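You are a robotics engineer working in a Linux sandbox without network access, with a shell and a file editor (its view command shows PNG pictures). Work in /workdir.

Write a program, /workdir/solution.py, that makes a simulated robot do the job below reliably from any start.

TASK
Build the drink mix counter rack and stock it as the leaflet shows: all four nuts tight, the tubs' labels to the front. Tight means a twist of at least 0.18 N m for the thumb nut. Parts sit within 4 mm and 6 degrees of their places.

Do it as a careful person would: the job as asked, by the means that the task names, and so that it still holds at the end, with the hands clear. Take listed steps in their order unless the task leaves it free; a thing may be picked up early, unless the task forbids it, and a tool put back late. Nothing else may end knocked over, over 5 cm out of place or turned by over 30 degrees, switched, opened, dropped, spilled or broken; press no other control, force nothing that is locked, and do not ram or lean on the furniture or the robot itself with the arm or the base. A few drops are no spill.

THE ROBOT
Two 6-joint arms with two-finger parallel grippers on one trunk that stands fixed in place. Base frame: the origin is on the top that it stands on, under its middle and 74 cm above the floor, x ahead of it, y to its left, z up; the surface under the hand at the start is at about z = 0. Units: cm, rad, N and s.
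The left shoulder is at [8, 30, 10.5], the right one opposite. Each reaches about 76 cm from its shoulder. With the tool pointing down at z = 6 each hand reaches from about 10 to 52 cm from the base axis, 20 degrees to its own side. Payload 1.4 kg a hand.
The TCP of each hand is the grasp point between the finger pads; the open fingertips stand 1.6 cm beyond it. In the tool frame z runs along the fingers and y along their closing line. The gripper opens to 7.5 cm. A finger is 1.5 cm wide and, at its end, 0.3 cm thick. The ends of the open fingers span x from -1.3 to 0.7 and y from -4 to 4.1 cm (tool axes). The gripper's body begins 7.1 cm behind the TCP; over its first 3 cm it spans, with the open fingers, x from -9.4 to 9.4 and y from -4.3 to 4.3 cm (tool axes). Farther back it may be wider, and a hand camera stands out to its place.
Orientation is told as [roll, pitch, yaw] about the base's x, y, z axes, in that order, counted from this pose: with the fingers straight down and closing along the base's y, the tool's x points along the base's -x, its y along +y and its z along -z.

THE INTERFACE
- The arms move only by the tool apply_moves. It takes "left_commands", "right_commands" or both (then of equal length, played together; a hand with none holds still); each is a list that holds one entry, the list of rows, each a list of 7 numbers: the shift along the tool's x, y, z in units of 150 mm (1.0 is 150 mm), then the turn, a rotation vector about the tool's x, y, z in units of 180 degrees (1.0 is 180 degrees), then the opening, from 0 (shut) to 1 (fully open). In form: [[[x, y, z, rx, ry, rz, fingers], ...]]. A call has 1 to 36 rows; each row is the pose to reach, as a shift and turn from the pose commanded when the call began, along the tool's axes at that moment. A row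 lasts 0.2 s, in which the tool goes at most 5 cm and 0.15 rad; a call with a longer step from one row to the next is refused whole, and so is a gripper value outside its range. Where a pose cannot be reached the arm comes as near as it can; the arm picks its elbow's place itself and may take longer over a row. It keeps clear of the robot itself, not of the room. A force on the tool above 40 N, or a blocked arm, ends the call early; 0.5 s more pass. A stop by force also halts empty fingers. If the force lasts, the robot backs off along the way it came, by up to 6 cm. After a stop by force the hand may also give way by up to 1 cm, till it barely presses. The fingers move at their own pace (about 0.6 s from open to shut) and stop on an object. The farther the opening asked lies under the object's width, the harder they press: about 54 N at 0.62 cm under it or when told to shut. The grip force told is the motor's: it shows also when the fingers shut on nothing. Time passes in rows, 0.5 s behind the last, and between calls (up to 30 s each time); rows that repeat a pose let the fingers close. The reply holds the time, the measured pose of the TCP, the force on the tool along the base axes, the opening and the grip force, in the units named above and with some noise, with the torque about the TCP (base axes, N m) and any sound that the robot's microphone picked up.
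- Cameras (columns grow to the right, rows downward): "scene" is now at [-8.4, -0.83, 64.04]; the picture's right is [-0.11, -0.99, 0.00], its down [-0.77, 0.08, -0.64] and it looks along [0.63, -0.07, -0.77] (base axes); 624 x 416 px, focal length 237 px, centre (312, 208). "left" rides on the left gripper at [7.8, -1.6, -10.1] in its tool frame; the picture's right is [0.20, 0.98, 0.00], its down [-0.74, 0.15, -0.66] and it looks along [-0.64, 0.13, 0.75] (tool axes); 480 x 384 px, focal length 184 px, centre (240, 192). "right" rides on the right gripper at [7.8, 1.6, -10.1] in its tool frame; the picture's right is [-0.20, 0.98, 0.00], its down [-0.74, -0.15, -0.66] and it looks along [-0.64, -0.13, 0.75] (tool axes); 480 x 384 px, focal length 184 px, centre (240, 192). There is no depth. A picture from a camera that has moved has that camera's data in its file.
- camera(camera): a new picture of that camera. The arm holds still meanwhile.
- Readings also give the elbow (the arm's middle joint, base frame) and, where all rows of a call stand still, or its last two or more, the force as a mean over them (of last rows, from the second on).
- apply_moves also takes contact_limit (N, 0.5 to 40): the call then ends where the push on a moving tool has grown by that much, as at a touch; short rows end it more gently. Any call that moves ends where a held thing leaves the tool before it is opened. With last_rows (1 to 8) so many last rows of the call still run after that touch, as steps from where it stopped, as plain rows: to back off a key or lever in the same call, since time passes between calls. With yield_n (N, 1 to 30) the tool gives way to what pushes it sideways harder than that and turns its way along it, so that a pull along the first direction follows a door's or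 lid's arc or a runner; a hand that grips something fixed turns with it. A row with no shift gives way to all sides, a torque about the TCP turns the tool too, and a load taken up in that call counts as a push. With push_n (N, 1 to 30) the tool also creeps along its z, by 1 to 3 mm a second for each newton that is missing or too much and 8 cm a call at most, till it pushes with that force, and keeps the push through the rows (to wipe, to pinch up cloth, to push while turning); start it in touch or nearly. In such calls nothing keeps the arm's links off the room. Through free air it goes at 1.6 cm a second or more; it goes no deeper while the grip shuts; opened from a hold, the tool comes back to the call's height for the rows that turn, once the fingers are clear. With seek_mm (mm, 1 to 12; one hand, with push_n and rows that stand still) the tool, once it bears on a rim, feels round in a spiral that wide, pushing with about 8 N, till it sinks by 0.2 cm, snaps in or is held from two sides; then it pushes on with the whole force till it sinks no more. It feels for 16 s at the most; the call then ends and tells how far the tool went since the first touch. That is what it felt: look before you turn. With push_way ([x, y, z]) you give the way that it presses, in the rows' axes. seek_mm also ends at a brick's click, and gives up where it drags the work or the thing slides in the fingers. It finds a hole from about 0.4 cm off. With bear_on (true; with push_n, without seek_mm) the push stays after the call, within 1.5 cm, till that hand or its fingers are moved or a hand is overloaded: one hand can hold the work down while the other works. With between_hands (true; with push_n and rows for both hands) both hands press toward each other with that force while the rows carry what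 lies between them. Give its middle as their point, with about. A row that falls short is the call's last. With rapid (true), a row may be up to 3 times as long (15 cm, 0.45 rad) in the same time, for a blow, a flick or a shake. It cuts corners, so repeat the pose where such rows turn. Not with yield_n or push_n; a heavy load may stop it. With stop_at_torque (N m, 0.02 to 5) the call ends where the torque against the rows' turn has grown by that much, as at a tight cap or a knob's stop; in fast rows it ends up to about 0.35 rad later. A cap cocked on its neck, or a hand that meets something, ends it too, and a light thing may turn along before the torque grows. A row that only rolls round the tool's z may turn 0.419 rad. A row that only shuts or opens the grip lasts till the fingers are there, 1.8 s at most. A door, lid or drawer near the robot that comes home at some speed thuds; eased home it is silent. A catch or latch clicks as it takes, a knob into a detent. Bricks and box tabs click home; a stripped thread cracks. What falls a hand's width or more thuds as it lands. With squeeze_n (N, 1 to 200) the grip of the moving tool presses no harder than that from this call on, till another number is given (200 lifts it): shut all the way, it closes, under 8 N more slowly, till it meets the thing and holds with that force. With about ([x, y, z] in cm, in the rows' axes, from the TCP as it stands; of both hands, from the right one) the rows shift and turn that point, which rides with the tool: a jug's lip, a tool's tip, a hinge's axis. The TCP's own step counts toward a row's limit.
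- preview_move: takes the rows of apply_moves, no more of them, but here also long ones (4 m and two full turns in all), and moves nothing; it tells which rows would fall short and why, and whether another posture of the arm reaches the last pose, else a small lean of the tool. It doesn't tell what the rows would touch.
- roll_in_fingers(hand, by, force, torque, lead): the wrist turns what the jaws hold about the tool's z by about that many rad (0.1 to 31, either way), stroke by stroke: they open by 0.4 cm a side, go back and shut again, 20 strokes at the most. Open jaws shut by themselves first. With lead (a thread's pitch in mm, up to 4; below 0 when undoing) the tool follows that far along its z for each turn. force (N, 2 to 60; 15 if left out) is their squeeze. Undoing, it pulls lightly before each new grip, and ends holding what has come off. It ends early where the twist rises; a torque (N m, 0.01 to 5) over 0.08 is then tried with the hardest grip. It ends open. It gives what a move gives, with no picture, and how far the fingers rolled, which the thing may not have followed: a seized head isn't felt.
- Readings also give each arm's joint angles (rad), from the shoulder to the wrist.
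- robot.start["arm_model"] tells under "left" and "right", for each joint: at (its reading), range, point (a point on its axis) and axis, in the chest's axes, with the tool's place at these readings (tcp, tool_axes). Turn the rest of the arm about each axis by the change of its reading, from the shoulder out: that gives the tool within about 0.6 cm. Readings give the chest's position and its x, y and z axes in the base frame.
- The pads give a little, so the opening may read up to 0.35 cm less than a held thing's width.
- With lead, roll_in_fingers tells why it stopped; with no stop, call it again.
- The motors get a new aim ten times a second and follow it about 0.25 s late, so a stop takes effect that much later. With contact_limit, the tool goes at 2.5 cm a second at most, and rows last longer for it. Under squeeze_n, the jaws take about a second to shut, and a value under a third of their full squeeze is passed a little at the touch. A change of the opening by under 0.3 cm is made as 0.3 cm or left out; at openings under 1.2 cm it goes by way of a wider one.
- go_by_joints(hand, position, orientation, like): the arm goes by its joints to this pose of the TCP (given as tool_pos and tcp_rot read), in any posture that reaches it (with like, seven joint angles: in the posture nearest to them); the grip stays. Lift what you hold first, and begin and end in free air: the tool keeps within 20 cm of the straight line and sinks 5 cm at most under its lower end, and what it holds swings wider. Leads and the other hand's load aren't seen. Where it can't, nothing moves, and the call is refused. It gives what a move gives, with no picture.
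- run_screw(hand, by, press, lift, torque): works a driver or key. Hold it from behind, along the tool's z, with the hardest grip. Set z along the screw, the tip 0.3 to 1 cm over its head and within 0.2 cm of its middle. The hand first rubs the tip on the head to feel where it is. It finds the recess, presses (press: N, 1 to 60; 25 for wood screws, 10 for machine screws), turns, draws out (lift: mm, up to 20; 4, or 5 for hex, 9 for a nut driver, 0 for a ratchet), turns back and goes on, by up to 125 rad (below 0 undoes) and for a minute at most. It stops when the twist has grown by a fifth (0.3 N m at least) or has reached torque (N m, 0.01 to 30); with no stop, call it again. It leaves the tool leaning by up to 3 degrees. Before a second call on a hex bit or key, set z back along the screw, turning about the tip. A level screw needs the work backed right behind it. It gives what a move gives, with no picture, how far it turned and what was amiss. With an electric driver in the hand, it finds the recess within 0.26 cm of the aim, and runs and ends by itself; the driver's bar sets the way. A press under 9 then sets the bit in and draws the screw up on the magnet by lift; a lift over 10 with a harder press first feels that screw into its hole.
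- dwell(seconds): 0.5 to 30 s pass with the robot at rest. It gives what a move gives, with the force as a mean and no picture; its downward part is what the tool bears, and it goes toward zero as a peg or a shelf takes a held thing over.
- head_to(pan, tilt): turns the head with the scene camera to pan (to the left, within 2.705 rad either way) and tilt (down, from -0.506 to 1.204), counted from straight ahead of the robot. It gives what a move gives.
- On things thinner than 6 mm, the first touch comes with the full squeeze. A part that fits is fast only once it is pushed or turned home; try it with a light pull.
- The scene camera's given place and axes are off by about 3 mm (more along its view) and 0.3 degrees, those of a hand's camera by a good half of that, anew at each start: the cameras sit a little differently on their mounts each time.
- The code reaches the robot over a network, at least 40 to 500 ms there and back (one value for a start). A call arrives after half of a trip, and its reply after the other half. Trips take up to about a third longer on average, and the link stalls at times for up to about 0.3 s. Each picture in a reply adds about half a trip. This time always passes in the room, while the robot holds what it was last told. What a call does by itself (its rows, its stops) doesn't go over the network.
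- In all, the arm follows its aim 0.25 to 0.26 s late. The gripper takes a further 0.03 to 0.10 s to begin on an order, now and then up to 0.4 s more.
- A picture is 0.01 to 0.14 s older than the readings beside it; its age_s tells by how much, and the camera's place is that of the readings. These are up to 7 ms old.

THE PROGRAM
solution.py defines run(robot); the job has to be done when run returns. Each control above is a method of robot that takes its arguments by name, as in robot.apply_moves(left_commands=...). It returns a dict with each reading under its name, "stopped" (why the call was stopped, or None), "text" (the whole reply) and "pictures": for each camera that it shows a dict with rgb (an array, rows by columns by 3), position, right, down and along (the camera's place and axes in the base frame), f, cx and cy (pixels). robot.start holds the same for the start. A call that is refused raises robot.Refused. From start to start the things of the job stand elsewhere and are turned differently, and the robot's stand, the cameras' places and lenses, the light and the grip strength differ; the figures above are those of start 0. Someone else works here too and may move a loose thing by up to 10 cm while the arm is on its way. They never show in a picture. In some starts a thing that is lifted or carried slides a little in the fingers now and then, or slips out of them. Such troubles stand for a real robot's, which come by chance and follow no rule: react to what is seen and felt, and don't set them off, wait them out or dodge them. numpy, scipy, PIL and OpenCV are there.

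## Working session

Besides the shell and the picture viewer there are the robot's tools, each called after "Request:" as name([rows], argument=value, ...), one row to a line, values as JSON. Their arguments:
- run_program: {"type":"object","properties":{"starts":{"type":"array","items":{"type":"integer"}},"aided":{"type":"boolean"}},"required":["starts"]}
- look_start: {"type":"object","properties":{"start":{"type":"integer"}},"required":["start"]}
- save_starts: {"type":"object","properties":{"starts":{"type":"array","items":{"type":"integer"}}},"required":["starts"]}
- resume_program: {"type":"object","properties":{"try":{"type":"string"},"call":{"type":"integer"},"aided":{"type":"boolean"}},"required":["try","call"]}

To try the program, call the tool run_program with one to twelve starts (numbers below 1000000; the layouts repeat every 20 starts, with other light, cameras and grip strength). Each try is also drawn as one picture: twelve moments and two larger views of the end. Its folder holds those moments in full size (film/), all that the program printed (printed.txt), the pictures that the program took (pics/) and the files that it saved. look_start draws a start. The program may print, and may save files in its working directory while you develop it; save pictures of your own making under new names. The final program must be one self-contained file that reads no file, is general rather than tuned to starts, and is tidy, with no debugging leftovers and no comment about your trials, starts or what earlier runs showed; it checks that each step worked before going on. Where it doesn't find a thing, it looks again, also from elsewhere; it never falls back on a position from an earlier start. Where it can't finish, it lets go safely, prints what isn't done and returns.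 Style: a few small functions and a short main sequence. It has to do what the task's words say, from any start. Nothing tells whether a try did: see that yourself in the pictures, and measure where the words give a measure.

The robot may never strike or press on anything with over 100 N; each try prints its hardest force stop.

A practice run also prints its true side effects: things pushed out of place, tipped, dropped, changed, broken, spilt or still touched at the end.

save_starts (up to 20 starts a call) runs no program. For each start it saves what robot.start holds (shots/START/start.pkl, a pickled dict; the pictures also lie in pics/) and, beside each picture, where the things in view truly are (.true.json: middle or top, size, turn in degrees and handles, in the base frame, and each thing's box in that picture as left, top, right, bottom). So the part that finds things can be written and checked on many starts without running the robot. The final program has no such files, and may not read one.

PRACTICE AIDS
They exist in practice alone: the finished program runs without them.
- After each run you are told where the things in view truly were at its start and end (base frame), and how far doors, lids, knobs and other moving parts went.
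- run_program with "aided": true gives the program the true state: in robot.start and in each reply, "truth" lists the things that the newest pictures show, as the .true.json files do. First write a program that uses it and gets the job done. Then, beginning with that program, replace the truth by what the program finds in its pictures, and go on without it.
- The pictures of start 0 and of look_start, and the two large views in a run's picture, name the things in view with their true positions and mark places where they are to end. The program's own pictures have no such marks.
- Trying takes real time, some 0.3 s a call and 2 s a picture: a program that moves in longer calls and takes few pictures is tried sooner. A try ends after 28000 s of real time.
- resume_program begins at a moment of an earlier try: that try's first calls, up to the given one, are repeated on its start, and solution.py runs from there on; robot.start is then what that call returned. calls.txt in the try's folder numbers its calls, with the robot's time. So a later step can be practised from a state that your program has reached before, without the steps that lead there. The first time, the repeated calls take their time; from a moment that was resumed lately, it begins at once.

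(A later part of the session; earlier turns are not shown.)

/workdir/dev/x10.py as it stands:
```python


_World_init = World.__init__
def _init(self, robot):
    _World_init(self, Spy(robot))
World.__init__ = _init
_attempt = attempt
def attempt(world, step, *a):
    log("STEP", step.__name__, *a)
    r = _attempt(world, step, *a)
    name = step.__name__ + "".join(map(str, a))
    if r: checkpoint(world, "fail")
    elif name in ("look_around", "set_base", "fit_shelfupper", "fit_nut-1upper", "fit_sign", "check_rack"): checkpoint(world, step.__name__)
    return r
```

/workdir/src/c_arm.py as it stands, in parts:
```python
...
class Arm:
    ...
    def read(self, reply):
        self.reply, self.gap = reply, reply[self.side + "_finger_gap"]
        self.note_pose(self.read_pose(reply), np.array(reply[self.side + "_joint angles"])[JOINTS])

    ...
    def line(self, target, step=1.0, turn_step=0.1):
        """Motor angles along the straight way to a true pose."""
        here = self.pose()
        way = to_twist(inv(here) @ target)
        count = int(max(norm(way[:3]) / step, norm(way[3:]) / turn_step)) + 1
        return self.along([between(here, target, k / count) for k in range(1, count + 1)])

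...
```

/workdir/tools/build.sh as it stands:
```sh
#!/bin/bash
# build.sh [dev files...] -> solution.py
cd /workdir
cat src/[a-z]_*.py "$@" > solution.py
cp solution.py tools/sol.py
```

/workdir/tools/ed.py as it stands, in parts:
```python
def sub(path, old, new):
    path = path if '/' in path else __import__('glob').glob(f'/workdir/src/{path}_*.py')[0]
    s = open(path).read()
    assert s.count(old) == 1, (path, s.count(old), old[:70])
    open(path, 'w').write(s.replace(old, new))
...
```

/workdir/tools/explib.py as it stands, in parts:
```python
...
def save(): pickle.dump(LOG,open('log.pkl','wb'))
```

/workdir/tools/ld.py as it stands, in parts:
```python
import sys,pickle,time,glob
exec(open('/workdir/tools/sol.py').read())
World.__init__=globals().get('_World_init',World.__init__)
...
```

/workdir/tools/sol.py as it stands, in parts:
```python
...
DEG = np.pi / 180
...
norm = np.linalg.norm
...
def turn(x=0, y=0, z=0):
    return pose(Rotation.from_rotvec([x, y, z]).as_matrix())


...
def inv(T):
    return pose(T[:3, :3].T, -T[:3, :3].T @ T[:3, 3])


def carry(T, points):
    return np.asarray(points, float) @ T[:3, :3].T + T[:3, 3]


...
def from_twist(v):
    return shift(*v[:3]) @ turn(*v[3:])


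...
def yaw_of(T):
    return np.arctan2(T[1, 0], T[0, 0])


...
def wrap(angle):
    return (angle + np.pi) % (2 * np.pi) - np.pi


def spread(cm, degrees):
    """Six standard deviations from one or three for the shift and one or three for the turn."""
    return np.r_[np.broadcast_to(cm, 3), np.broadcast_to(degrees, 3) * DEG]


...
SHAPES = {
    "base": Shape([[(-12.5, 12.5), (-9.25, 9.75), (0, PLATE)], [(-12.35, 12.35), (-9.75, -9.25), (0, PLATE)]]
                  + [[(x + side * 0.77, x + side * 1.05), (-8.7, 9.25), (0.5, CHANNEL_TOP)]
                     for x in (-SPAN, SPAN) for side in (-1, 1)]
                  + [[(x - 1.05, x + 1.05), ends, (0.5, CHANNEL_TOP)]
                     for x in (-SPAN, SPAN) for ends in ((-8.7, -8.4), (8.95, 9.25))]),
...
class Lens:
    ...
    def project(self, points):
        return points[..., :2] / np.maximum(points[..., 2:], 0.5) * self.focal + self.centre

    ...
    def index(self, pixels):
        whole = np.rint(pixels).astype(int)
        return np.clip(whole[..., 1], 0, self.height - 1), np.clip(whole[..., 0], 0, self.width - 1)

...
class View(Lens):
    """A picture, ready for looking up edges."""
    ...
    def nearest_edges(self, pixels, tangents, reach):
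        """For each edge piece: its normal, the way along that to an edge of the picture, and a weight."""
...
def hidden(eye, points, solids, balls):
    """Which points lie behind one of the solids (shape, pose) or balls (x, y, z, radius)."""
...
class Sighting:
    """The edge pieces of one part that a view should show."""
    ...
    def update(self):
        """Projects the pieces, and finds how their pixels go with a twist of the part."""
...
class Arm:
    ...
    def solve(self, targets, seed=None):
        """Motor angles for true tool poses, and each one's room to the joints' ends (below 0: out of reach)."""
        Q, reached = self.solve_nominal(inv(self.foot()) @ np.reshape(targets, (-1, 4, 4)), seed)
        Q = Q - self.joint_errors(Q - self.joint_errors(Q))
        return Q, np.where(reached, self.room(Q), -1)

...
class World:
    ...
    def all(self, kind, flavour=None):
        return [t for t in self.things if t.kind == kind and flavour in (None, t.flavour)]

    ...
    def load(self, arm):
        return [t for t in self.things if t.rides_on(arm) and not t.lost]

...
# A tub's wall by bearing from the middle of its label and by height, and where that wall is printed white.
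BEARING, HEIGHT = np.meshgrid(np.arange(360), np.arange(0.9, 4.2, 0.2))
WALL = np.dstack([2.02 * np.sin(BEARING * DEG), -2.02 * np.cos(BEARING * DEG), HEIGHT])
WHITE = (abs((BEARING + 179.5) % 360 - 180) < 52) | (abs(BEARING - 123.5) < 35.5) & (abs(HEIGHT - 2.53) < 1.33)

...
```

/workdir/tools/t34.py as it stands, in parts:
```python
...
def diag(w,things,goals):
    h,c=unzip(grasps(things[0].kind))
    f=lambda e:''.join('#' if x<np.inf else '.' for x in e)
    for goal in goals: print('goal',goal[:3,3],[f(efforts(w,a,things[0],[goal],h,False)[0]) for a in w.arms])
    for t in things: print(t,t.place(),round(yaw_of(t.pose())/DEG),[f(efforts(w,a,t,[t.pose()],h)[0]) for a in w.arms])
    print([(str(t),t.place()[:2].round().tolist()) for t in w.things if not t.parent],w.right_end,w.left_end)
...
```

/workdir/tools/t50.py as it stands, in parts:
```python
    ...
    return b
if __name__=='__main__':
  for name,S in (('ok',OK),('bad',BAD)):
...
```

```bash
cd /workdir; ls runs | tail -22 | tr '\n' ' '; cat > tools/tubs.py <<'EOF'
import sys,re,numpy as np
num=r'[-\d.]+'
def vec(s): return np.array([float(x) for x in re.findall(num,s[s.index('[',s.index(']')+1):s.index(']',s.index(']')+1)])])
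for run in sys.argv[1:]:
    L=open(f'runs/{run}/dev.txt').read().split('\n'); fl=None; n=0; instock=False; rec=None
    print(run)
    for l in L:
        if 'STEP' in l: instock='stock' in l or 'check_rack' in l; name=l.split('STEP')[1]
        if not instock: continue
        if '   floor' in l: fl=vec(l); n+=1
        if '   holding' in l and fl is not None and 'TRUE' in l: rec=dict(fl=fl,n=n,h=vec(l),hy=l.split('yaw')[1].split()[0],ht=l.split('tilt')[1].split()[0],p=l.split('pitch')[1]); fl=None;n=0
        if '   backed' in l and rec and 'TRUE' in l: rec.update(b=vec(l),by=l.split('yaw')[1].split()[0])
        if '   end' in l and rec and 'b' in rec:
            e=vec(l); f=rec['fl']
            # rack axes (x across = -y, y back = +x) for the truth
            h=rec['h']; b=rec['b']
            print(f"{name:16s} n{rec['n']} est {f[0]:5.2f} {f[1]:5.2f} {f[2]:5.2f} t{np.hypot(f[3],f[4]):3.1f} y{f[5]:4.1f} | hold {-h[1]:5.2f} {h[0]:5.2f} {h[2]:5.2f} t{rec['ht']} y{rec['hy']} p{rec['p']} | back {-b[1]:5.2f} {b[0]:5.2f} y{rec['by']} | end {e[0]:5.2f} {e[1]:5.2f} t{np.hypot(e[3],e[4]):3.1f} y{e[5]:4.1f}", l.split(']')[-1])
EOF
python3 tools/tubs.py 043_start130 043_start131 043_start132 043_start133 | head -50; python3 - <<'EOF'
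import pickle,glob
f=sorted(glob.glob('/workdir/runs/043_start130/r*.pkl'))
print(len(f)); d=pickle.load(open(f[-1],'rb')); print([e for e in d['truth'] if 'tub' in e['name']][0]); print([ (e['name'],e['yaw']) for e in d['truth']])
EOF
```

```text
042_start120 042_start121 042_start122 042_start123 042_start124 042_start128 043_start1014 043_start1015 043_start1017 043_start1019 043_start130 043_start131 043_start132 043_start133 044_start1021 044_start1023 044_start1026 044_start1029 044_start2004 044_start2005 044_start3006 044_start3007 043_start130
 stock upper 0   n2 est  0.05  0.04  0.01 t0.0 y 0.1 | hold -0.00 -0.10  0.10 t1 y-90.0 p 39 | back -0.00 -0.10 y-90.0 | end -0.08 -0.15 t0.1 y-1.2  True 1
 stock upper 1   n3 est -0.05 -0.09  0.01 t0.3 y-0.4 | hold  0.05  0.00  0.00 t0 y-89.0 p 30 | back  0.05  0.00 y-89.0 | end -0.04 -0.10 t0.1 y-0.5  True 0
 stock upper -1  n1 est  0.03  0.04 -0.00 t0.2 y-0.0 | hold  0.05 -0.20  0.00 t1 y-91.0 p 39 | back  0.05 -0.20 y-91.0 | end  0.03 -0.05 t0.2 y-0.5  True 0
 stock lower 0   n1 est  0.04  0.06  0.09 t0.4 y 0.1 | hold -0.10  0.00  0.10 t1 y-89.0 p 41 | back -0.00  0.00 y-89.0 | end  0.01 -0.03 t0.3 y 0.0  True 1
 stock lower 1   n5 est -0.13 -0.03  0.09 t0.6 y-0.3 | hold -0.25 -0.00  0.20 t2 y-87.0 p 52 | back -0.35  0.10 y-87.0 | end -0.32 -0.02 t0.0 y-0.3  True 0
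 stock lower 1   n5 est -0.13 -0.03  0.09 t0.6 y-0.3 | hold -0.25 -0.00  0.20 t2 y-87.0 p 52 | back -0.35  0.10 y-87.0 | end -0.33 -0.03 t0.1 y-0.3  True 0
 stock lower 1   n1 est -0.11  0.01 -0.02 t0.8 y 0.2 | hold -0.15  0.10  0.00 t1 y-88.0 p 49 | back -0.15  0.10 y-88.0 | end  0.01  0.14 t0.3 y 0.2  True 0
 stock lower -1  n2 est  0.05 -0.03  0.07 t0.2 y-0.0 | hold -0.15  0.00  0.20 t0 y-89.0 p 21 | back -0.15  0.00 y-89.0 | end  0.01  0.09 t0.1 y 0.2  True 0
043_start131
 stock upper 0   n5 est -0.17 -0.01  0.12 t0.4 y 0.1 | hold -0.00 -0.10  0.10 t0 y-91.0 p 41 | back -0.00 -0.10 y-91.0 | end -0.08 -0.07 t0.3 y-0.2  True 0
 stock upper 1   n1 est  0.03 -0.03  0.04 t0.1 y-0.1 | hold  0.15 -0.10  0.00 t1 y-91.0 p 39 | back  0.15 -0.10 y-91.0 | end  0.11  0.15 t0.1 y 0.1  True 0
 stock upper -1  n1 est -0.08  0.05  0.17 t0.4 y-0.6 | hold  0.05 -0.10  0.20 t0 y-89.0 p 50 | back  0.05 -0.10 y-89.0 | end  0.02  0.05 t0.2 y-0.5  True 0
 stock lower 0   n2 est -0.11 -0.02 -0.03 t0.1 y-0.0 | hold -0.00  0.00  0.00 t0 y-90.0 p 41 | back -0.00  0.00 y-90.0 | end  0.07 -0.07 t0.2 y 0.0  True 0
 stock lower 1   n1 est -0.08  0.08  0.07 t0.3 y-0.5 | hold -0.05  0.20  0.00 t1 y-91.0 p 40 | back -0.05  0.20 y-91.0 | end -0.12  0.13 t0.1 y-0.5  True 0
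 stock lower -1  n3 est -0.09 -0.09  0.04 t0.5 y 0.2 | hold -0.05 -0.00  0.20 t1 y-89.0 p 1 | back -0.05  0.10 y-89.0 | end  0.05  0.00 t0.2 y 0.1  True 1
043_start132
 stock upper 0   n1 est -0.03  0.01  0.03 t0.4 y 0.6 | hold  0.10  0.00  0.00 t1 y-91.0 p 41 | back  0.10  0.00 y-91.0 | end -0.09 -0.01 t0.2 y 0.4  True 0
 stock upper 1   n1 est  0.02 -0.05  0.02 t0.3 y 0.1 | hold  0.05 -0.10  0.00 t1 y-92.0 p 31 | back  0.15  0.00 y-92.0 | end  0.05 -0.01 t0.1 y 0.0  True 0
 stock upper -1  n3 est  0.10  0.08  0.19 t0.4 y 0.8 | hold  0.05 -0.10  0.20 t1 y-91.0 p 39 | back  0.05 -0.10 y-91.0 | end  0.02 -0.21 t0.8 y 1.7  True 0
 stock lower 0   n5 est -0.21  0.04  0.06 t0.5 y-0.2 | hold -0.20  0.00  0.10 t2 y-89.0 p 42 | back -0.20  0.00 y-89.0 | end -0.16  0.01 t0.2 y-0.2  True 0
 stock lower 1   n1 est  0.09  0.05 -0.04 t0.3 y 0.1 | hold  0.15  0.00  0.00 t1 y-87.0 p 9 | back  0.15 -0.10 y-87.0 | end  0.20 -0.04 t0.1 y 0.1  True 1
 stock lower -1  n3 est  0.01  0.01  0.12 t0.0 y 0.2 | hold  0.05  0.00  0.20 t1 y-88.0 p 10 | back  0.05 -0.10 y-88.0 | end  0.14 -0.13 t0.0 y 0.2  True 1
043_start133
 stock upper 0   n5 est  0.07  0.14  0.13 t0.2 y-0.1 | hold -0.00  0.10  0.10 t1 y-86.0 p 40 | back -0.00  0.10 y-86.0 | end  0.01  0.10 t0.1 y-0.2  True 0
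 stock upper 1   n1 est  0.02 -0.04  0.17 t0.1 y 0.1 | hold  0.16  0.02  0.20 t1 y-87.0 p 41 | back  0.16  0.02 y-87.0 | end  0.09  0.01 t0.2 y-0.1  True 0
 stock upper -1  n5 est  0.20 -0.07  0.02 t0.2 y-0.5 | hold  0.24 -0.12  0.10 t1 y-88.0 p 39 | back  0.14 -0.12 y-88.0 | end  0.21 -0.20 t0.1 y-0.5  True 0
 stock lower 0   n5 est -0.04  0.09  0.26 t0.5 y-0.1 | hold -0.00  0.00  0.40 t1 y-86.0 p 31 | back -0.00  0.10 y-86.0 | end -0.01  0.13 t0.1 y-0.1  True 0
 stock lower 1   n1 est  0.10  0.08 -0.02 t0.1 y-0.1 | hold  0.16  0.22  0.00 t1 y-86.0 p 11 | back  0.16  0.22 y-86.0 | end  0.08  0.13 t0.2 y-0.1  True 0
 stock lower -1  n1 est  0.04  0.09  0.00 t0.8 y-0.2 | hold -0.06  0.18  0.10 t1 y-85.0 p 51 | back -0.00  0.10 y-86.0 | end -0.04  0.10 t0.2 y-0.1  True 0
112
{'name': 'orange drink mix tub', 'centre': [15.7, 2.7, 8.1], 'size': [4.3, 4.3, 6.2], 'yaw': -89.0, 'tilt': 0, 'foot_top_z': [5.0, 11.2]}
[('counter rack base', -89.0), ('side frame', -89.0), ('side frame', -89.0), ('header sign', -89.0), ('small shelf', -90.0), ('orange drink mix tub', -89.0), ('orange drink mix tub', -89.0), ('orange drink mix tub', -88.0), ('small shelf', 90.0), ('lemon drink mix tub', -89.0), ('lemon drink mix tub', -90.0), ('lemon drink mix tub', -90.0), ('thumb nut', -58.0), ('thumb nut', -121.0), ('thumb nut', 77.0), ('thumb nut', -107.0)]
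```

```bash
cd /workdir; python3 tools/tubs.py 044_start1021 044_start1026 044_start1029 044_start1023 | cut -c1-170 | head -50; for r in 044_start1021 044_start1026 044_start1029; do python3 tools/tubrel.py $r 2>&1 | head -8; done; cat tools/tubrel.py | head -30
```

```text
044_start1021
 stock upper 0   n1 est -0.07  0.05  0.01 t0.3 y 0.1 | hold -0.00  0.10  0.00 t0 y-92.0 p 50 | back -0.00  0.10 y-92.0 | end -0.09  0.02 t0.2 y-0.4  True 0
 stock upper 1   n5 est -0.35 -0.01  0.01 t0.4 y-1.0 | hold -0.25 -0.11  0.00 t0 y-90.0 p 30 | back -0.25 -0.11 y-90.0 | end -0.01 -0.17 t2.1 y-0.7  True 1
 stock upper -1  n1 est  0.07  0.05  0.04 t0.0 y 0.3 | hold  0.15  0.11  0.00 t0 y-91.0 p 41 | back  0.15  0.11 y-91.0 | end  0.11 -0.13 t1.3 y 4.3  True 0
 stock lower 0   n5 est  0.02  0.13  0.21 t0.5 y 0.3 | hold -0.10  0.10  0.30 t1 y-92.0 p 19 | back -0.20  0.10 y-92.0 | end -0.11  0.10 t0.0 y 0.3  True 1
 stock lower 1   n1 est  0.04 -0.03 -0.01 t0.4 y 1.1 | hold  0.15 -0.11  0.20 t1 y-94.0 p 19 | back  0.25 -0.21 y-94.0 | end  0.15 -0.41 t2.4 y 1.3  True 1
 stock lower 1   n1 est  0.04 -0.03 -0.01 t0.4 y 1.1 | hold  0.15 -0.11  0.20 t1 y-94.0 p 19 | back  0.25 -0.21 y-94.0 | end  0.11 -0.34 t2.1 y 1.2  True 1
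 stock lower 1   n2 est  0.06 -0.10  0.02 t0.1 y-0.3 | hold  0.15 -0.21  0.10 t1 y-97.0 p 2 | back  0.25 -0.31 y-97.0 | end  0.21 -0.12 t0.0 y-0.3  True 1
 stock lower -1  n1 est  0.07 -0.05 -0.10 t0.4 y 0.7 | hold  0.15  0.01  0.00 t1 y-91.0 p 1 | back  0.15  0.01 y-91.0 | end  0.13  0.06 t0.2 y 0.7  True 1
044_start1026
 stock upper 0   n5 est -0.04  0.05  0.16 t0.2 y-0.0 | hold  0.10 -0.10  0.10 t2 y-88.0 p 71 | back  0.10  0.00 y-88.0 | end  0.10  0.29 t1.0 y 0.1  True 0
 stock upper 0   n5 est -0.04  0.05  0.16 t0.2 y-0.0 | hold  0.10 -0.10  0.10 t2 y-88.0 p 71 | back  0.10  0.00 y-88.0 | end  0.07  0.32 t1.3 y 0.6  True 0
 stock upper 0   n1 est -0.03 -0.08  0.10 t0.4 y-0.5 | hold -0.00 -0.10  0.10 t1 y-88.0 p 41 | back -0.00  0.10 y-88.0 | end -0.10  0.00 t0.3 y-0.6  True 0
 stock upper 1   n1 est  0.04 -0.10  0.03 t0.3 y 0.8 | hold  0.15 -0.11  0.00 t1 y-89.0 p 39 | back  0.15 -0.01 y-89.0 | end  0.15  0.03 t0.2 y 0.1  True 0
 stock upper -1  n4 est  0.04  0.12  0.02 t0.1 y-0.4 | hold -0.05 -0.09  0.10 t0 y-93.0 p 10 | back  0.05  0.01 y-94.0 | end -0.02  0.04 t0.2 y-0.2  True 1
 stock lower 0   n2 est -0.13  0.06 -0.10 t0.6 y-0.4 | hold -0.00  0.10  0.00 t0 y-90.0 p 10 | back -0.00  0.00 y-90.0 | end -0.20  0.08 t0.2 y-0.1  True 1
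 stock lower 1   n1 est  0.06  0.01  0.04 t0.2 y-0.1 | hold  0.35  0.19  0.20 t2 y-90.0 p 9 | back  0.55  0.19 y-90.0 | end  0.31 -0.03 t1.9 y-8.0  True 0
 stock lower 1   n1 est  0.06  0.01  0.04 t0.2 y-0.1 | hold  0.35  0.19  0.20 t2 y-90.0 p 9 | back  0.55  0.19 y-90.0 | end  0.25  0.01 t1.7 y-5.3  True 0
 stock lower 1   n1 est -0.03  0.08 -0.05 t0.3 y-0.1 | hold  0.15  0.19  0.10 t2 y-83.0 p 9 | back  0.15  0.19 y-83.0 | end  0.16  0.22 t1.2 y-0.2  True 0
 stock lower -1  n5 est  0.20  0.18  0.31 t0.7 y-0.3 | hold  0.15  0.21  0.40 t1 y-92.0 p 42 | back  0.15  0.21 y-92.0 | end  0.08  0.11 t0.1 y-0.1  True 0
 check_rack      n5 est  0.20  0.18  0.31 t0.7 y-0.3 | hold  0.15  0.21  0.40 t1 y-92.0 p 42 | back  0.15  0.21 y-92.0 | end  0.23  0.13 t1.2 y 0.0  True 180
044_start1029
 stock upper 0   n1 est  0.06 -0.10 -0.02 t0.4 y 0.1 | hold  0.10 -0.10  0.00 t0 y-90.0 p 40 | back  0.10 -0.10 y-90.0 | end -0.00 -0.14 t0.3 y-0.2  True 1
 stock upper 1   n5 est -0.04 -0.04  0.20 t0.5 y-0.9 | hold -0.05  0.00  0.20 t1 y-92.0 p 50 | back -0.05  0.10 y-92.0 | end -0.19  0.08 t0.3 y-1.2  True 2
 stock upper -1  n4 est -0.04  0.12  0.04 t0.3 y-0.4 | hold  0.05  0.40  0.00 t1 y-91.0 p 31 | back  0.05  0.50 y-91.0 | end  0.03  0.38 t0.1 y-0.6  True 0
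 stock upper -1  n4 est -0.04  0.12  0.04 t0.3 y-0.4 | hold  0.05  0.40  0.00 t1 y-91.0 p 31 | back  0.05  0.50 y-91.0 | end  0.03  0.38 t0.1 y-0.6  True 0
 stock upper -1  n1 est  0.07  0.10  0.17 t0.3 y 0.4 | hold  0.15  0.10  0.20 t1 y-91.0 p 40 | back  0.05  0.10 y-91.0 | end -0.01 -0.07 t0.2 y-0.2  True 0
 stock lower 0   n1 est -0.03 -0.06  0.03 t0.7 y 0.1 | hold -0.10  0.20  0.20 t2 y-91.0 p 10 | back -0.00  0.30 y-91.0 | end  0.11  0.29 t1.6 y-0.1  True 0
 stock lower 0   n1 est -0.03 -0.06  0.03 t0.7 y 0.1 | hold -0.10  0.20  0.20 t2 y-91.0 p 10 | back -0.00  0.30 y-91.0 | end  0.01  0.32 t1.1 y-1.2  True 1
 stock lower 0   n1 est  0.01 -0.06  0.04 t0.4 y 0.6 | hold -0.00  0.00  0.10 t1 y-88.0 p 2 | back  0.10 -0.10 y-88.0 | end  0.10 -0.08 t0.2 y-0.8  True 1
 stock lower 1   n2 est -0.11  0.06 -0.04 t0.3 y 0.7 | hold  0.05  0.10  0.00 t0 y-90.0 p 40 | back  0.05  0.10 y-90.0 | end  0.08  0.13 t0.1 y 0.7  True 0
 stock lower -1  n4 est  0.07 -0.04 -0.00 t0.7 y-0.2 | hold  0.05 -0.00  0.00 t1 y-93.0 p 50 | back -0.05 -0.00 y-93.0 | end  0.02 -0.10 t0.1 y-0.5  True 0
044_start1023
 stock upper 0   n2 est -0.11  0.00  0.02 t0.4 y 0.0 | hold -0.10 -0.10  0.00 t1 y-89.0 p 40 | back -0.10  0.00 y-89.0 | end -0.14 -0.01 t0.1 y-0.1  True 1
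 stock upper 1   n2 est  0.11  0.09  0.08 t0.1 y-0.2 | hold  0.05  0.10  0.10 t1 y-90.0 p 30 | back  0.05  0.10 y-90.0 | end -0.13  0.12 t0.1 y-0.2  True 0
044_start1021
   upper 0 r n1 hand   12/50 | +0.10 +0.00 +0.0 y-92 t0 | +0.10 +0.00 +0.0 y-92 t0 | +0.10 +0.00 +0.0 y-92 t0 EST +0.02 +0.09 y-0.4
   upper 1 r n5 hand   76/30 | -0.11 +0.25 +0.0 y-90 t0 | -0.11 +0.25 +0.0 y-90 t0 | -0.11 +0.25 +0.0 y-90 t0 EST -0.17 +0.01 y-0.7
   upper -1 r n1 hand   58/41 | +0.11 -0.15 +0.0 y-91 t0 | +0.11 -0.15 +0.0 y-91 t0 | +0.11 -0.15 +0.0 y-91 t0 EST -0.13 -0.11 y+4.3
   lower 0 l n5 hand  -93/19 | +0.10 +0.10 +0.3 y-92 t1 | +0.10 +0.20 +0.0 y-92 t0 | +0.10 +0.20 +0.0 y-92 t0 EST +0.10 +0.11 y+0.3
   lower 1 r n1 hand   14/19 | -0.11 -0.15 +0.2 y-94 t1 | -0.21 -0.25 +0.0 y-94 t0 | -0.21 -0.25 +0.0 y-94 t0 EST -0.41 -0.15 y+1.3 EST -0.34 -0.11 y+1.2
   lower 1 r n2 hand  106/2 | -0.21 -0.15 +0.1 y-97 t1 | -0.31 -0.25 +0.0 y-97 t0 | -0.31 -0.25 +0.0 y-97 t0 EST -0.12 -0.21 y-0.3
   lower -1 r n1 hand  149/1 | +0.01 -0.15 +0.0 y-91 t1 | +0.01 -0.15 +0.0 y-91 t0 | +0.01 -0.15 +0.0 y-91 t0 EST +0.06 -0.13 y+0.7
044_start1026
   upper 0 r n5 hand   83/71 | -0.10 -0.10 +0.1 y-88 t2 | +0.00 -0.10 +0.0 y-88 t0 | +0.00 -0.10 +0.0 y-88 t0 EST +0.29 -0.10 y+0.1 EST +0.32 -0.07 y+0.6
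   upper 0 r n1 hand   14/41 | -0.10 +0.00 +0.1 y-88 t1 | +0.10 +0.00 +0.0 y-88 t0 | +0.10 +0.00 +0.0 y-88 t0 EST +0.00 +0.10 y-0.6
   upper 1 r n1 hand   77/39 | -0.11 -0.15 +0.0 y-89 t1 | -0.01 -0.15 +0.0 y-89 t0 | -0.01 -0.15 +0.0 y-89 t0 EST +0.03 -0.15 y+0.1
   upper -1 l n4 hand  -93/10 | -0.09 +0.05 +0.1 y-93 t0 | +0.01 -0.05 +0.0 y-94 t0 | +0.01 -0.05 +0.0 y-94 t0 EST +0.04 +0.02 y-0.2
   lower 0 l n2 hand -119/10 | +0.10 +0.00 +0.0 y-90 t0 | +0.00 +0.00 +0.0 y-90 t0 | +0.00 +0.00 +0.0 y-90 t0 EST +0.08 +0.20 y-0.1
   lower 1 r n1 hand   88/9 | +0.19 -0.35 +0.2 y-90 t2 | +0.19 -0.55 +0.0 y-90 t0 | +0.19 -0.55 +0.0 y-90 t0 EST -0.03 -0.31 y-8.0 EST +0.01 -0.25 y-5.3
   lower 1 l n1 hand -122/9 | +0.19 -0.15 +0.1 y-83 t2 | +0.19 -0.15 +0.0 y-83 t0 | +0.19 -0.15 +0.0 y-83 t0 EST +0.22 -0.16 y-0.2
044_start1029
   upper 0 l n1 hand  -45/40 | -0.10 -0.10 +0.0 y-90 t0 | -0.10 -0.10 +0.0 y-90 t0 | -0.10 -0.10 +0.0 y-90 t0 EST -0.14 +0.00 y-0.2
   upper 1 l n5 hand  -91/50 | +0.00 +0.05 +0.2 y-92 t1 | +0.10 +0.05 +0.0 y-92 t0 | +0.10 +0.05 +0.0 y-92 t0 EST +0.08 +0.19 y-1.2
   upper -1 r n4 hand   27/31 | +0.40 -0.05 +0.0 y-91 t1 | +0.50 -0.05 +0.0 y-91 t0 | +0.50 -0.05 +0.0 y-91 t0 EST +0.38 -0.03 y-0.6 EST +0.38 -0.03 y-0.6
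   upper -1 l n1 hand  -61/40 | +0.10 -0.15 +0.2 y-91 t1 | +0.10 -0.05 +0.0 y-91 t0 | +0.10 -0.05 +0.0 y-91 t0 EST -0.07 +0.01 y-0.2
   lower 0 l n1 hand -136/10 | +0.20 +0.10 +0.2 y-91 t2 | +0.30 +0.00 +0.0 y-91 t0 | +0.30 +0.00 +0.0 y-91 t0 EST +0.29 -0.11 y-0.1 EST +0.32 -0.01 y-1.2
   lower 0 l n1 hand -136/2 | +0.00 +0.00 +0.1 y-88 t1 | -0.10 -0.10 +0.0 y-88 t0 | -0.10 -0.10 +0.0 y-88 t0 EST -0.08 -0.10 y-0.8
   lower 1 r n2 hand   57/40 | +0.10 -0.05 +0.0 y-90 t0 | +0.10 -0.05 +0.0 y-90 t0 | +0.10 -0.05 +0.0 y-90 t0 EST +0.13 -0.08 y+0.7
import re,sys,glob
for f in sorted(glob.glob(f'/workdir/runs/{sys.argv[1]}*/dev.txt')):
    print(f.split('/')[-2]); on=False; row=[]
    for l in open(f):
        if '] stock' in l: step=' '.join(l.split()[-2:])
        if 'enter ' in l and 'tub' in l: on=True; row=[step,l.split()[3][0]]; n=0
        if not on: continue
        if ' floor ' in l: n+=1
        m=re.search(r'(holding|opened|backed) TRUE \[([^]]*)\] yaw (\S+) tilt (\S+)(.*hand yaw (\S+) pitch (\S+))?',l)
        if m:
            v=[float(x) for x in m[2].split()]
            if m[1]=='holding': row+=[f'n{n} hand {m[6]:>4}/{m[7]}']
            row+=[f'| {v[0]:+.2f} {v[1]:+.2f} {v[2]:+.1f} y{float(m[3]):.0f} t{m[4]}']
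        m=re.search(r' end +\[([^]]*)\]',l)
        if m: v=[float(x) for x in m[1].split()]; row+=[f'EST {v[1]:+.2f} {-v[0]:+.2f} y{v[5]:+.1f}']
        if ('close_in' in l or 'STEP' in l): on=False; print('  ',*row)
```

```bash
cd /workdir; cat tools/ld.py tools/ed.py; tools/build.sh dev/dev.py dev/x10.py; cat > tools/t70.py <<'EOF'
# single-picture label reading against the truth
import sys,glob,pickle
sys.path.insert(0,'/workdir/tools')
from sol import *
class Own:
    def __init__(s,T): s.T=T
    def camera_pose(s): return s.T
class Th:
    def __init__(s,kind,T): s.kind,s.T,s.shape=kind,T,SHAPES[kind]
    def pose(s): return s.T
def cases(pat):
    for f in sorted(glob.glob(pat)):
        d=pickle.load(open(f,'rb'))
        if not d['truth'] or d['rgb'].shape[1]!=480: continue
        view=View(dict(rgb=d['rgb'],f=d['f'],cx=d['c'][0]+.5,cy=d['c'][1]+.5),Own(d['cam'])); view.free=d['free']
        solids=[(SHAPES[k],T) for k,_,T,_ in d['things']]
        for k,fl,T,placed in d['things']:
            if k!='tub': continue
            c=carry(T,(0,0,3.1)); es=[e for e in d['truth'] if 'tub' in e['name'] and norm(np.array(e['centre'])-c)<1.2]
            if not es or es[0]['tilt']>4: continue
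            T2=T@turn(z=wrap(es[0]['yaw']*DEG-yaw_of(T)))
            yield f,view,solids,Th('tub',T2),placed,fl,wrap(es[0]['yaw']*DEG-yaw_of(T))/DEG
def clue(view,T,solids,pixshift=(0,0)):
    camera=view.owner.camera_pose()
    points, outward = carry(T, WALL), (WALL * [0.5, 0.5, 0]) @ T[:3, :3].T
    rays = camera[:3, 3] - points
    distance, pixels = norm(rays, axis=2), view.project(carry(inv(camera), points))+pixshift
    facing = (rays * outward).sum(2) / distance
    shown = (facing > 0.2) & view.free[view.index(pixels)]
    if shown.sum() < 200 or distance.mean() > 40: return None
    shown[shown] = ~hidden(camera[:3, 3], (points + 0.15 * outward)[shown], solids, np.zeros((0,4)))
    rgb = cv2.remap(np.float32(view.rgb), np.float32(pixels), None, cv2.INTER_LINEAR) + 5
    white = np.clip((rgb[..., 2] / rgb[..., :2].max(2) - 0.35) / 0.5, 0, 1)
    against = shown * facing ** 2 * (20 / distance) ** 3 * (1 - 2 * white)
    return np.fft.irfft(np.fft.rfft(against) * np.fft.rfft(WHITE).conj()).mean(0), rgb, shown, facing, distance.mean()
def best_of(c):
    g=gaussian_filter1d(c,2,mode='wrap'); k=np.r_[-15:16]; i=k[g[k].argmin()]
    a,b,cc=g[i-1],g[i],g[i+1]; return i+0.5*(a-cc)/max(a-2*b+cc,1e-9)*(abs(i)<15), (g[i-6]+g[i+6])/2-b
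if __name__=='__main__':
    rows=[]
    for f,view,solids,t,placed,fl,err in cases('/workdir/runs/043_start13?/r*.pkl'):
        s=Sighting(view,t,solids,np.zeros((0,4)))
        if s.count<15: continue
        r=clue(view,t.T,solids)
        if r is None: continue
        n,way,w=view.nearest_edges(s.pixels,s.tangents,2)
        q=np.mean((w>0)&(abs(way)<0.8))
        if q<0.55: continue
        sh=np.zeros(2)
        for _ in range(4):
            ww=w/(1+((way-n@sh)/0.5)**2); sh=np.linalg.solve(n.T*ww@n+0.3*np.eye(2),n.T*ww@way)
        e0,st=best_of(r[0]); r1=clue(view,t.T,solids,sh); 
        if r1 is None: continue
        e1,_=best_of(r1[0])
        eye=carry(inv(t.T),view.owner.T[:3,3])-[0,0,2.5]
        rows.append((int(f.split('start')[1][:3]),int(f[-7:-4]),placed,fl=='lemon',np.degrees(np.arctan2(eye[0],-eye[1])),np.degrees(np.arcsin(eye[2]/norm(eye))),norm(eye),st,e0,e1,norm(sh),err,q))
    np.save('/tmp/t70.npy',np.array(rows,float)); print(len(rows))
EOF
python3 tools/t70.py; python3 - <<'EOF'
import numpy as np
R=np.load('/tmp/t70.npy'); np.set_printoptions(precision=2,suppress=True,linewidth=150)
def st(e): return f"n{len(e):4d} mean {e.mean():5.2f} med {np.median(e):5.2f} mad {1.48*np.median(abs(e-np.median(e))):4.2f} p90 {np.percentile(abs(e),90):4.1f}" if len(e) else ''
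print('by strength')
for lo,hi in((0,.5),(.5,1),(1,2),(2,4),(4,8),(8,99)):
    m=(R[:,7]>=lo)&(R[:,7]<hi); print(lo,hi,st(R[m,8]),'|',st(R[m,9]))
g=R[:,7]>1
print('by bearing')
for lo in range(-180,180,30):
    m=g&(R[:,4]>=lo)&(R[:,4]<lo+30); print(lo,st(R[m,8]),'|',st(R[m,9]))
print('by elev')
for lo in range(0,80,15):
    m=g&(R[:,5]>=lo)&(R[:,5]<lo+15); print(lo,st(R[m,8]),'|',st(R[m,9]))
print('shift',np.percentile(R[:,10],[50,90,99]))
EOF
```

```text
import sys,pickle,time,glob
exec(open('/workdir/tools/sol.py').read())
World.__init__=globals().get('_World_init',World.__init__)
def load(path):
    Arm.is_let = lambda *a: True
    class R: start={};Refused=Exception
    return restore(R,path)
def sub(path, old, new):
    path = path if '/' in path else __import__('glob').glob(f'/workdir/src/{path}_*.py')[0]
    s = open(path).read()
    assert s.count(old) == 1, (path, s.count(old), old[:70])
    open(path, 'w').write(s.replace(old, new))
def cut(path, first, last, new):
    """Replaces from `first` up to (not including) `last` (None: the end)."""
    path = path if '/' in path else __import__('glob').glob(f'/workdir/src/{path}_*.py')[0]
    s = open(path).read()
    assert s.count(first) == 1, (path, s.count(first), first[:70])
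    i = s.index(first); j = s.index(last, i + 1) if last else len(s)
    open(path, 'w').write(s[:i] + new + s[j:])
899
by strength
0 0.5 n 161 mean -1.72 med -0.42 mad 6.43 p90 15.0 | n 161 mean -1.58 med -0.71 mad 5.29 p90 15.0
0.5 1 n  61 mean -2.45 med -3.01 mad 2.90 p90  6.7 | n  61 mean -2.37 med -3.02 mad 2.61 p90  6.8
1 2 n 174 mean -0.23 med -0.33 mad 2.02 p90  3.7 | n 174 mean -0.31 med -0.46 mad 1.50 p90  3.7
2 4 n 194 mean -0.35 med -0.10 mad 2.13 p90  4.5 | n 194 mean -0.43 med -0.16 mad 2.21 p90  4.5
4 8 n 148 mean -1.03 med -0.71 mad 2.70 p90  4.1 | n 148 mean -0.99 med -0.73 mad 2.22 p90  3.5
8 99 n 154 mean -0.39 med -0.50 mad 1.71 p90  2.6 | n 154 mean -0.25 med -0.34 mad 1.88 p90  2.4
by bearing
-180  | 
-150  | 
-120 n   1 mean  3.37 med  3.37 mad 0.00 p90  3.4 | n   1 mean  4.05 med  4.05 mad 0.00 p90  4.1
-90 n  59 mean  0.34 med  0.42 mad 1.96 p90  4.4 | n  59 mean  0.35 med  0.48 mad 2.07 p90  4.5
-60 n 184 mean  0.70 med  0.58 mad 1.51 p90  3.0 | n 184 mean  0.57 med  0.37 mad 1.46 p90  2.8
-30 n  84 mean -0.75 med -0.53 mad 1.50 p90  2.5 | n  84 mean -0.82 med -0.66 mad 1.18 p90  2.5
0 n  63 mean  0.34 med -0.15 mad 2.10 p90  2.6 | n  63 mean  0.40 med -0.12 mad 1.58 p90  3.4
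30 n 194 mean -1.00 med -0.97 mad 2.04 p90  3.6 | n 194 mean -0.92 med -1.02 mad 2.10 p90  3.4
60 n  77 mean -3.00 med -2.96 mad 2.17 p90  5.7 | n  77 mean -2.88 med -2.76 mad 1.88 p90  5.4
90 n   3 mean -3.50 med -3.38 mad 1.23 p90  4.3 | n   3 mean -2.78 med -2.67 mad 0.74 p90  3.3
120  | 
150 n   5 mean  0.42 med  0.24 mad 1.02 p90  1.6 | n   5 mean -0.20 med  0.05 mad 1.32 p90  1.2
by elev
0 n 144 mean -0.58 med -0.97 mad 2.27 p90  4.3 | n 144 mean -0.64 med -0.90 mad 1.99 p90  4.4
15 n 313 mean -0.40 med -0.33 mad 1.78 p90  3.2 | n 313 mean -0.36 med -0.33 mad 1.84 p90  3.2
30 n 143 mean -0.10 med -0.13 mad 1.70 p90  3.7 | n 143 mean -0.16 med -0.23 mad 1.54 p90  3.5
45 n  40 mean -2.42 med -2.40 mad 3.87 p90  5.9 | n  40 mean -2.28 med -2.00 mad 3.36 p90  6.3
60 n   1 mean -2.98 med -2.98 mad 0.00 p90  3.0 | n   1 mean -2.70 med -2.70 mad 0.00 p90  2.7
75  | 
shift [0.24 0.51 0.81]
```

```bash
cd /workdir; cat > tools/t71.py <<'EOF'
import sys; sys.path.insert(0,'/workdir/tools')
import t70; from t70 import *
B,H=np.meshgrid(np.arange(360),np.arange(6.2,0,-0.05))
t70.WALL=np.dstack([2.02*np.sin(B*DEG),-2.02*np.cos(B*DEG),H]); t70.WHITE=np.zeros(B.shape,bool)
acc={}
for f,view,solids,t,placed,fl,err in cases('/workdir/runs/043_start13?/r*.pkl'):
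    s=Sighting(view,t,solids,np.zeros((0,4)))
    if s.count<15: continue
    n,way,w=view.nearest_edges(s.pixels,s.tangents,2)
    if np.mean((w>0)&(abs(way)<0.8))<0.65: continue
    r=clue(view,t.T,solids)
    if r is None: continue
    _,rgb,shown,facing,dist=r
    if dist>24: continue
    wgt=shown*np.clip(facing-0.45,0,1)*(20/dist)**3
    rgb=rgb/np.maximum(cv2.GaussianBlur(rgb[...,:2].max(2),(0,0),0.5),10)[...,None]*1.0, rgb/np.percentile(rgb[shown],95) if shown.any() else rgb
    a=acc.setdefault(fl,[0,0,0]); a[0]=a[0]+rgb[1]*wgt[...,None]; a[1]=a[1]+wgt; a[2]=a[2]+np.clip((rgb[0][...,2]-.35)/.5,0,1)*wgt
ims=[]
for fl,a in acc.items():
    im=a[0]/(a[1][...,None]+1e-6); wh=a[2]/(a[1]+1e-6)
    ims+=[np.roll(im,180,1),np.roll(np.dstack([wh]*3),180,1)]
    rows=(H[:,0]>1.5)&(H[:,0]<3.5); p=np.roll(wh[rows].mean(0),180)
    print(fl,[round(i-180+(0.5-p[i])/(p[i+1]-p[i]),1) for i in range(359) if (p[i]-.5)*(p[i+1]-.5)<0])
    for b in (0,40,123): 
        p=wh[:,b]; print(' height at',b,[round(H[i,0],2) for i in range(len(p)-1) if (p[i]-.5)*(p[i+1]-.5)<0])
im=np.clip(np.vstack(ims)*255,0,255).astype(np.uint8)
cv2.imwrite('/workdir/view/wall.png',cv2.resize(im[...,::-1],None,fx=2.5,fy=1.6,interpolation=cv2.INTER_CUBIC))
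EOF
python3 tools/t71.py
```

```text
orange [np.float64(-51.3), np.float64(50.5), np.float64(88.1), np.float64(138.8)]
 height at 0 [np.float64(4.35), np.float64(0.7)]
 height at 40 [np.float64(4.4), np.float64(0.75)]
 height at 123 [np.float64(3.95), np.float64(1.25), np.float64(0.15)]
lemon [np.float64(-50.9), np.float64(51.3), np.float64(88.3), np.float64(159.0)]
 height at 0 [np.float64(4.4), np.float64(0.65)]
 height at 40 [np.float64(4.4), np.float64(0.75)]
 height at 123 [np.float64(3.9), np.float64(1.25)]
```

View /workdir/view/wall.png

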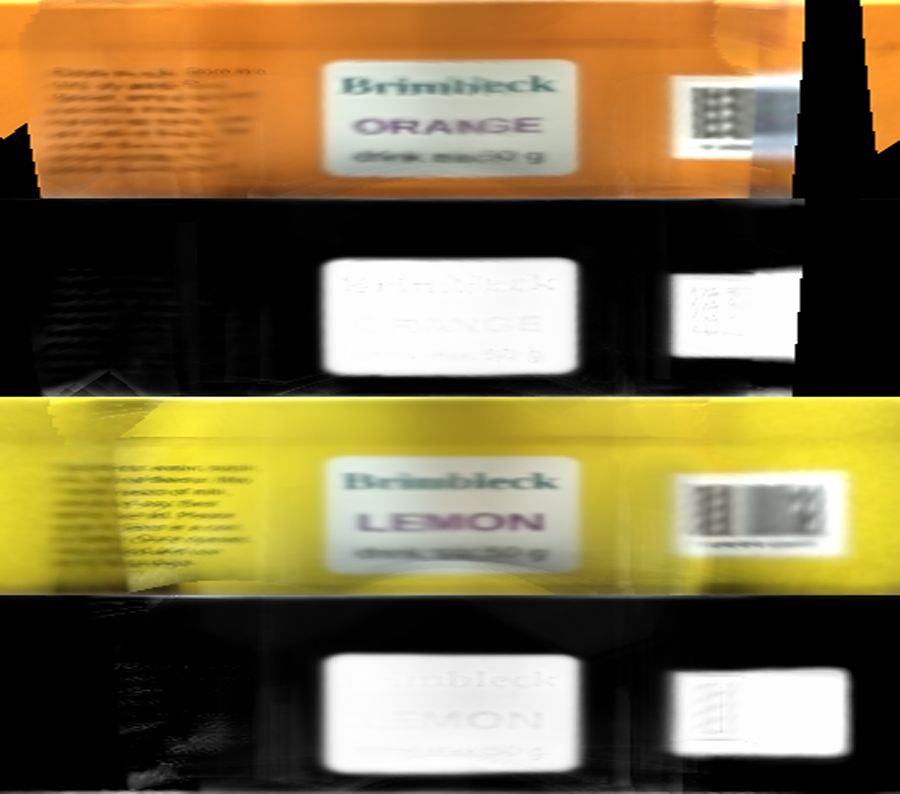

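```bash
cd /workdir; python3 - <<'EOF'
exec(open('tools/ed.py').read())
sub('e','''BEARING, HEIGHT = np.meshgrid(np.arange(360), np.arange(0.9, 4.2, 0.2))''','''BEARING, HEIGHT = np.meshgrid(np.arange(0.5, 360), np.arange(0.9, 4.2, 0.2))''')
sub('e','''WHITE = (abs((BEARING + 179.5) % 360 - 180) < 52) |''','''WHITE = (abs(BEARING - 180) > 129) |''')
EOF
tools/build.sh dev/dev.py dev/x10.py; cat > tools/t72.py <<'EOF'
import sys; sys.path.insert(0,'/workdir/tools')
from t70 import *
out=[]
for f,view,solids,t,placed,fl,err in cases('/workdir/runs/043_start13?/r*.pkl'):
    s=Sighting(view,t,solids,np.zeros((0,4)))
    if s.count<15: continue
    n,way,w=view.nearest_edges(s.pixels,s.tangents,2)
    q=np.mean((w>0)&(abs(way)<0.8))
    if q<0.55: continue
    rs=[]
    # none, 2-D shift, full twist with a prior
    sh=np.zeros(2)
    for _ in range(4):
        ww=w/(1+((way-n@sh)/0.5)**2); sh=np.linalg.solve(n.T*ww@n+0.3*np.eye(2),n.T*ww@way)
    J=np.einsum('ni,nij->nj',n,s.flow); z=np.zeros(6)
    for _ in range(4):
        ww=w/(1+((way-J@z)/0.5)**2)*4; z=np.linalg.solve(J.T*ww@J+np.diag(spread(0.15,(1.5,1.5,.001))**-2),J.T*ww@way)
    for T,p in ((t.T,(0,0)),(t.T,sh),(t.T@from_twist(z),(0,0))):
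        r=clue(view,T,solids,p)
        if r is None: break
        _,rgb,shown,facing,dist=r
        rs.append((np.float32(rgb),shown,np.float32(facing),dist))
    else:
        eye=carry(inv(t.T),view.owner.T[:3,3])-[0,0,2.5]
        out.append((f,placed,fl,np.degrees(np.arctan2(eye[0],-eye[1])),np.degrees(np.arcsin(eye[2]/norm(eye))),q,rs))
pickle.dump(out,open('/tmp/t72.pkl','wb'))
EOF
python3 tools/t72.py; cat > tools/t73.py <<'EOF'
import sys; sys.path.insert(0,'/workdir/tools')
from t70 import *
D=pickle.load(open('/tmp/t72.pkl','rb'))
FW=np.fft.rfft(WHITE).conj()
def ev(k,cutoff=0.2,power=2,lo=.35,hi=.85):
    R=[]
    for f,placed,fl,b,el,q,rs in D:
        rgb,shown,facing,dist=rs[k]
        white=np.clip((rgb[...,2]/rgb[...,:2].max(2)-lo)/(hi-lo),0,1)
        ag=shown*(facing>cutoff)*facing**power*(20/dist)**3*(1-2*white)
        e,s=best_of(np.fft.irfft(np.fft.rfft(ag)*FW).mean(0)); R.append((b,el,e,s,dist,placed,q))
    return np.array(R,float)
def st(e): return f"n{len(e):4d} med {np.median(e):5.2f} rms {np.sqrt((e**2).mean()):4.2f} p90 {np.percentile(abs(e),90):4.1f}" if len(e) else ''
if __name__=='__main__':
    R0=ev(0); g=R0[:,3]>1
    Rs=[ev(k) for k in range(3)]
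    print('all',*[st(R[g,2])+' |' for R in Rs])
    for lo in range(-90,90,30):
        m=g&(R0[:,0]>=lo)&(R0[:,0]<lo+30); print(lo,*[st(R[m,2])+' |' for R in Rs])
    for lo in range(0,60,15):
        m=g&(R0[:,1]>=lo)&(R0[:,1]<lo+15); print('el',lo,*[st(R[m,2])+' |' for R in Rs])
    for p in (0,1): m=g&(R0[:,5]==p); print('placed',p,*[st(R[m,2])+' |' for R in Rs])
    for c,p in ((.2,1),(.2,3),(.4,2),(.4,1),(.2,4)): print(c,p,*[st(ev(k,c,p)[g,2])+' |' for k in range(3)])
    for lo,hi in ((.25,.75),(.3,.9),(.45,.85),(.2,.9)): print(lo,hi,*[st(ev(k,lo=lo,hi=hi)[g,2])+' |' for k in range(3)])
EOF
python3 tools/t73.py
```

```text
all n 621 med -0.14 rms 2.10 p90  3.6 | n 621 med -0.17 rms 2.04 p90  3.3 | n 621 med -0.05 rms 2.10 p90  3.4 |
-90 n  57 med -0.07 rms 2.70 p90  4.8 | n  57 med -0.04 rms 2.71 p90  5.0 | n  57 med -0.34 rms 2.87 p90  5.0 |
-60 n 171 med  0.04 rms 1.75 p90  3.0 | n 171 med -0.10 rms 1.68 p90  2.7 | n 171 med -0.05 rms 1.77 p90  3.1 |
-30 n  68 med -0.67 rms 1.55 p90  2.7 | n  68 med -0.81 rms 1.41 p90  2.7 | n  68 med -0.80 rms 1.23 p90  2.1 |
0 n  57 med  1.56 rms 2.55 p90  3.8 | n  57 med  1.23 rms 2.48 p90  4.2 | n  57 med  1.30 rms 2.60 p90  4.4 |
30 n 185 med  0.32 rms 1.96 p90  3.1 | n 185 med  0.35 rms 1.91 p90  2.9 | n 185 med  0.40 rms 1.97 p90  3.0 |
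60 n  74 med -1.57 rms 2.66 p90  4.5 | n  74 med -1.39 rms 2.59 p90  4.5 | n  74 med -1.11 rms 2.59 p90  4.4 |
el 0 n 125 med -0.05 rms 2.67 p90  4.5 | n 125 med  0.22 rms 2.46 p90  4.5 | n 125 med  0.05 rms 2.45 p90  4.5 |
el 15 n 298 med -0.04 rms 1.58 p90  2.6 | n 298 med -0.20 rms 1.61 p90  2.6 | n 298 med -0.04 rms 1.69 p90  2.8 |
el 30 n 135 med -0.22 rms 2.15 p90  3.2 | n 135 med -0.20 rms 2.08 p90  3.3 | n 135 med -0.14 rms 2.14 p90  3.3 |
el 45 n  34 med -1.65 rms 3.18 p90  4.9 | n  34 med -1.64 rms 3.18 p90  5.5 | n  34 med -0.98 rms 3.24 p90  5.6 |
placed 0 n 353 med -0.10 rms 2.05 p90  3.3 | n 353 med -0.12 rms 2.03 p90  3.3 | n 353 med  0.02 rms 2.08 p90  3.3 |
placed 1 n 268 med -0.18 rms 2.16 p90  3.7 | n 268 med -0.24 rms 2.06 p90  3.4 | n 268 med -0.29 rms 2.13 p90  3.7 |
0.2 1 n 621 med -0.03 rms 2.07 p90  3.5 | n 621 med -0.10 rms 2.01 p90  3.4 | n 621 med  0.00 rms 2.07 p90  3.5 |
0.2 3 n 621 med -0.13 rms 2.14 p90  3.7 | n 621 med -0.16 rms 2.08 p90  3.5 | n 621 med -0.04 rms 2.13 p90  3.5 |
0.4 2 n 621 med -0.15 rms 2.26 p90  3.7 | n 621 med -0.16 rms 2.22 p90  3.6 | n 621 med -0.05 rms 2.26 p90  3.7 |
0.4 1 n 621 med -0.13 rms 2.25 p90  3.7 | n 621 med -0.18 rms 2.19 p90  3.5 | n 621 med -0.05 rms 2.26 p90  3.8 |
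0.2 4 n 621 med -0.12 rms 2.17 p90  3.8 | n 621 med -0.16 rms 2.12 p90  3.6 | n 621 med -0.07 rms 2.16 p90  3.6 |
0.25 0.75 n 621 med -0.50 rms 3.34 p90  4.3 | n 621 med -0.46 rms 3.32 p90  4.1 | n 621 med -0.37 rms 3.37 p90  4.2 |
0.3 0.9 n 621 med -0.13 rms 2.10 p90  3.6 | n 621 med -0.17 rms 2.04 p90  3.3 | n 621 med -0.06 rms 2.10 p90  3.4 |
0.45 0.85 n 621 med  0.15 rms 2.14 p90  3.7 | n 621 med  0.07 rms 2.07 p90  3.5 | n 621 med  0.13 rms 2.11 p90  3.7 |
0.2 0.9 n 621 med -0.39 rms 2.92 p90  3.9 | n 621 med -0.34 rms 2.94 p90  3.5 | n 621 med -0.30 rms 3.00 p90  3.7 |
```

```bash
cd /workdir; cat > tools/t74.py <<'EOF'
import sys; sys.path.insert(0,'/workdir/tools')
from t70 import *
D=pickle.load(open('/tmp/t72.pkl','rb'))
R=[]
for f,placed,fl,b,el,q,rs in D:
    rgb,shown,facing,dist=rs[1]
    if dist>26: continue
    white=np.clip((rgb[...,2]/rgb[...,:2].max(2)-.35)/.5,0,1)
    for edge,sg,rows in ((-51,1,slice(1,16)),(51,-1,slice(1,16)),(88,1,slice(3,14))):
        cols=np.arange(edge-14,edge+14)%360
        ok=shown[rows][:,cols].all(1)
        if ok.sum()<5: continue
        w=white[rows][:,cols][ok]
        if (w[:,:2].mean(1)-w[:,-2:].mean(1)).mean()*-sg<0.8: continue
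        e=np.median((14-w.sum(1))*sg)
        R.append((int(f.split('start')[1][:3]),edge,edge-b,e,fl=='lemon',el,dist,placed,int(f[-7:-4])))
R=np.array(R,float)
im=np.full((600,900,3),255,np.uint8)
for k,edge in enumerate((-51,51,88)):
    cv2.line(im,(0,100+200*k),(900,100+200*k),(0,0,0)); cv2.line(im,(450,0),(450,600),(0,0,0))
    for r in R[R[:,1]==edge]:
        cv2.circle(im,(int(450+r[2]*6),int(100+200*k-r[3]*12)),3 if r[4] else 2,[(255,0,0),(0,160,0),(0,0,255),(200,0,200)][int(r[0])-130],1 if r[4] else -1)
cv2.imwrite('/workdir/view/sc.png',im)
for edge in (-51,51,88):
    m=R[R[:,1]==edge]; A=np.c_[np.ones(len(m)),np.tan(m[:,2]*DEG)]; c=np.linalg.lstsq(A,m[:,3],rcond=None)[0]; print(edge,len(m),c,np.std(m[:,3]-A@c))
    for st in range(130,134):
        for fl in (0,1):
            mm=m[(m[:,0]==st)&(m[:,4]==fl)]
            if len(mm): print('   ',st,fl,len(mm),np.median(mm[:,3]).round(1),end='')
    print()
EOF
python3 tools/t74.py
```

```text
-51 279 [0.12 3.18] 1.8943984222085015
    130 0 40 -0.6    130 1 75 -0.6    131 0 13 1.2    131 1 24 1.0    132 0 20 -0.0    132 1 32 -0.9    133 0 25 -1.8    133 1 50 -1.3
51 285 [-0.3   3.92] 1.8507466848551006
    130 0 41 0.0    130 1 42 1.7    131 0 38 0.1    131 1 34 -0.5    132 0 35 -0.8    132 1 31 3.6    133 0 22 -0.9    133 1 42 -0.6
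88 192 [-2.11  2.17] 2.9231139452860475
    130 0 27 0.6    130 1 29 2.2    131 0 23 2.2    131 1 25 2.7    132 0 30 -2.8    132 1 7 -0.4    133 0 16 -0.5    133 1 35 -2.1
```

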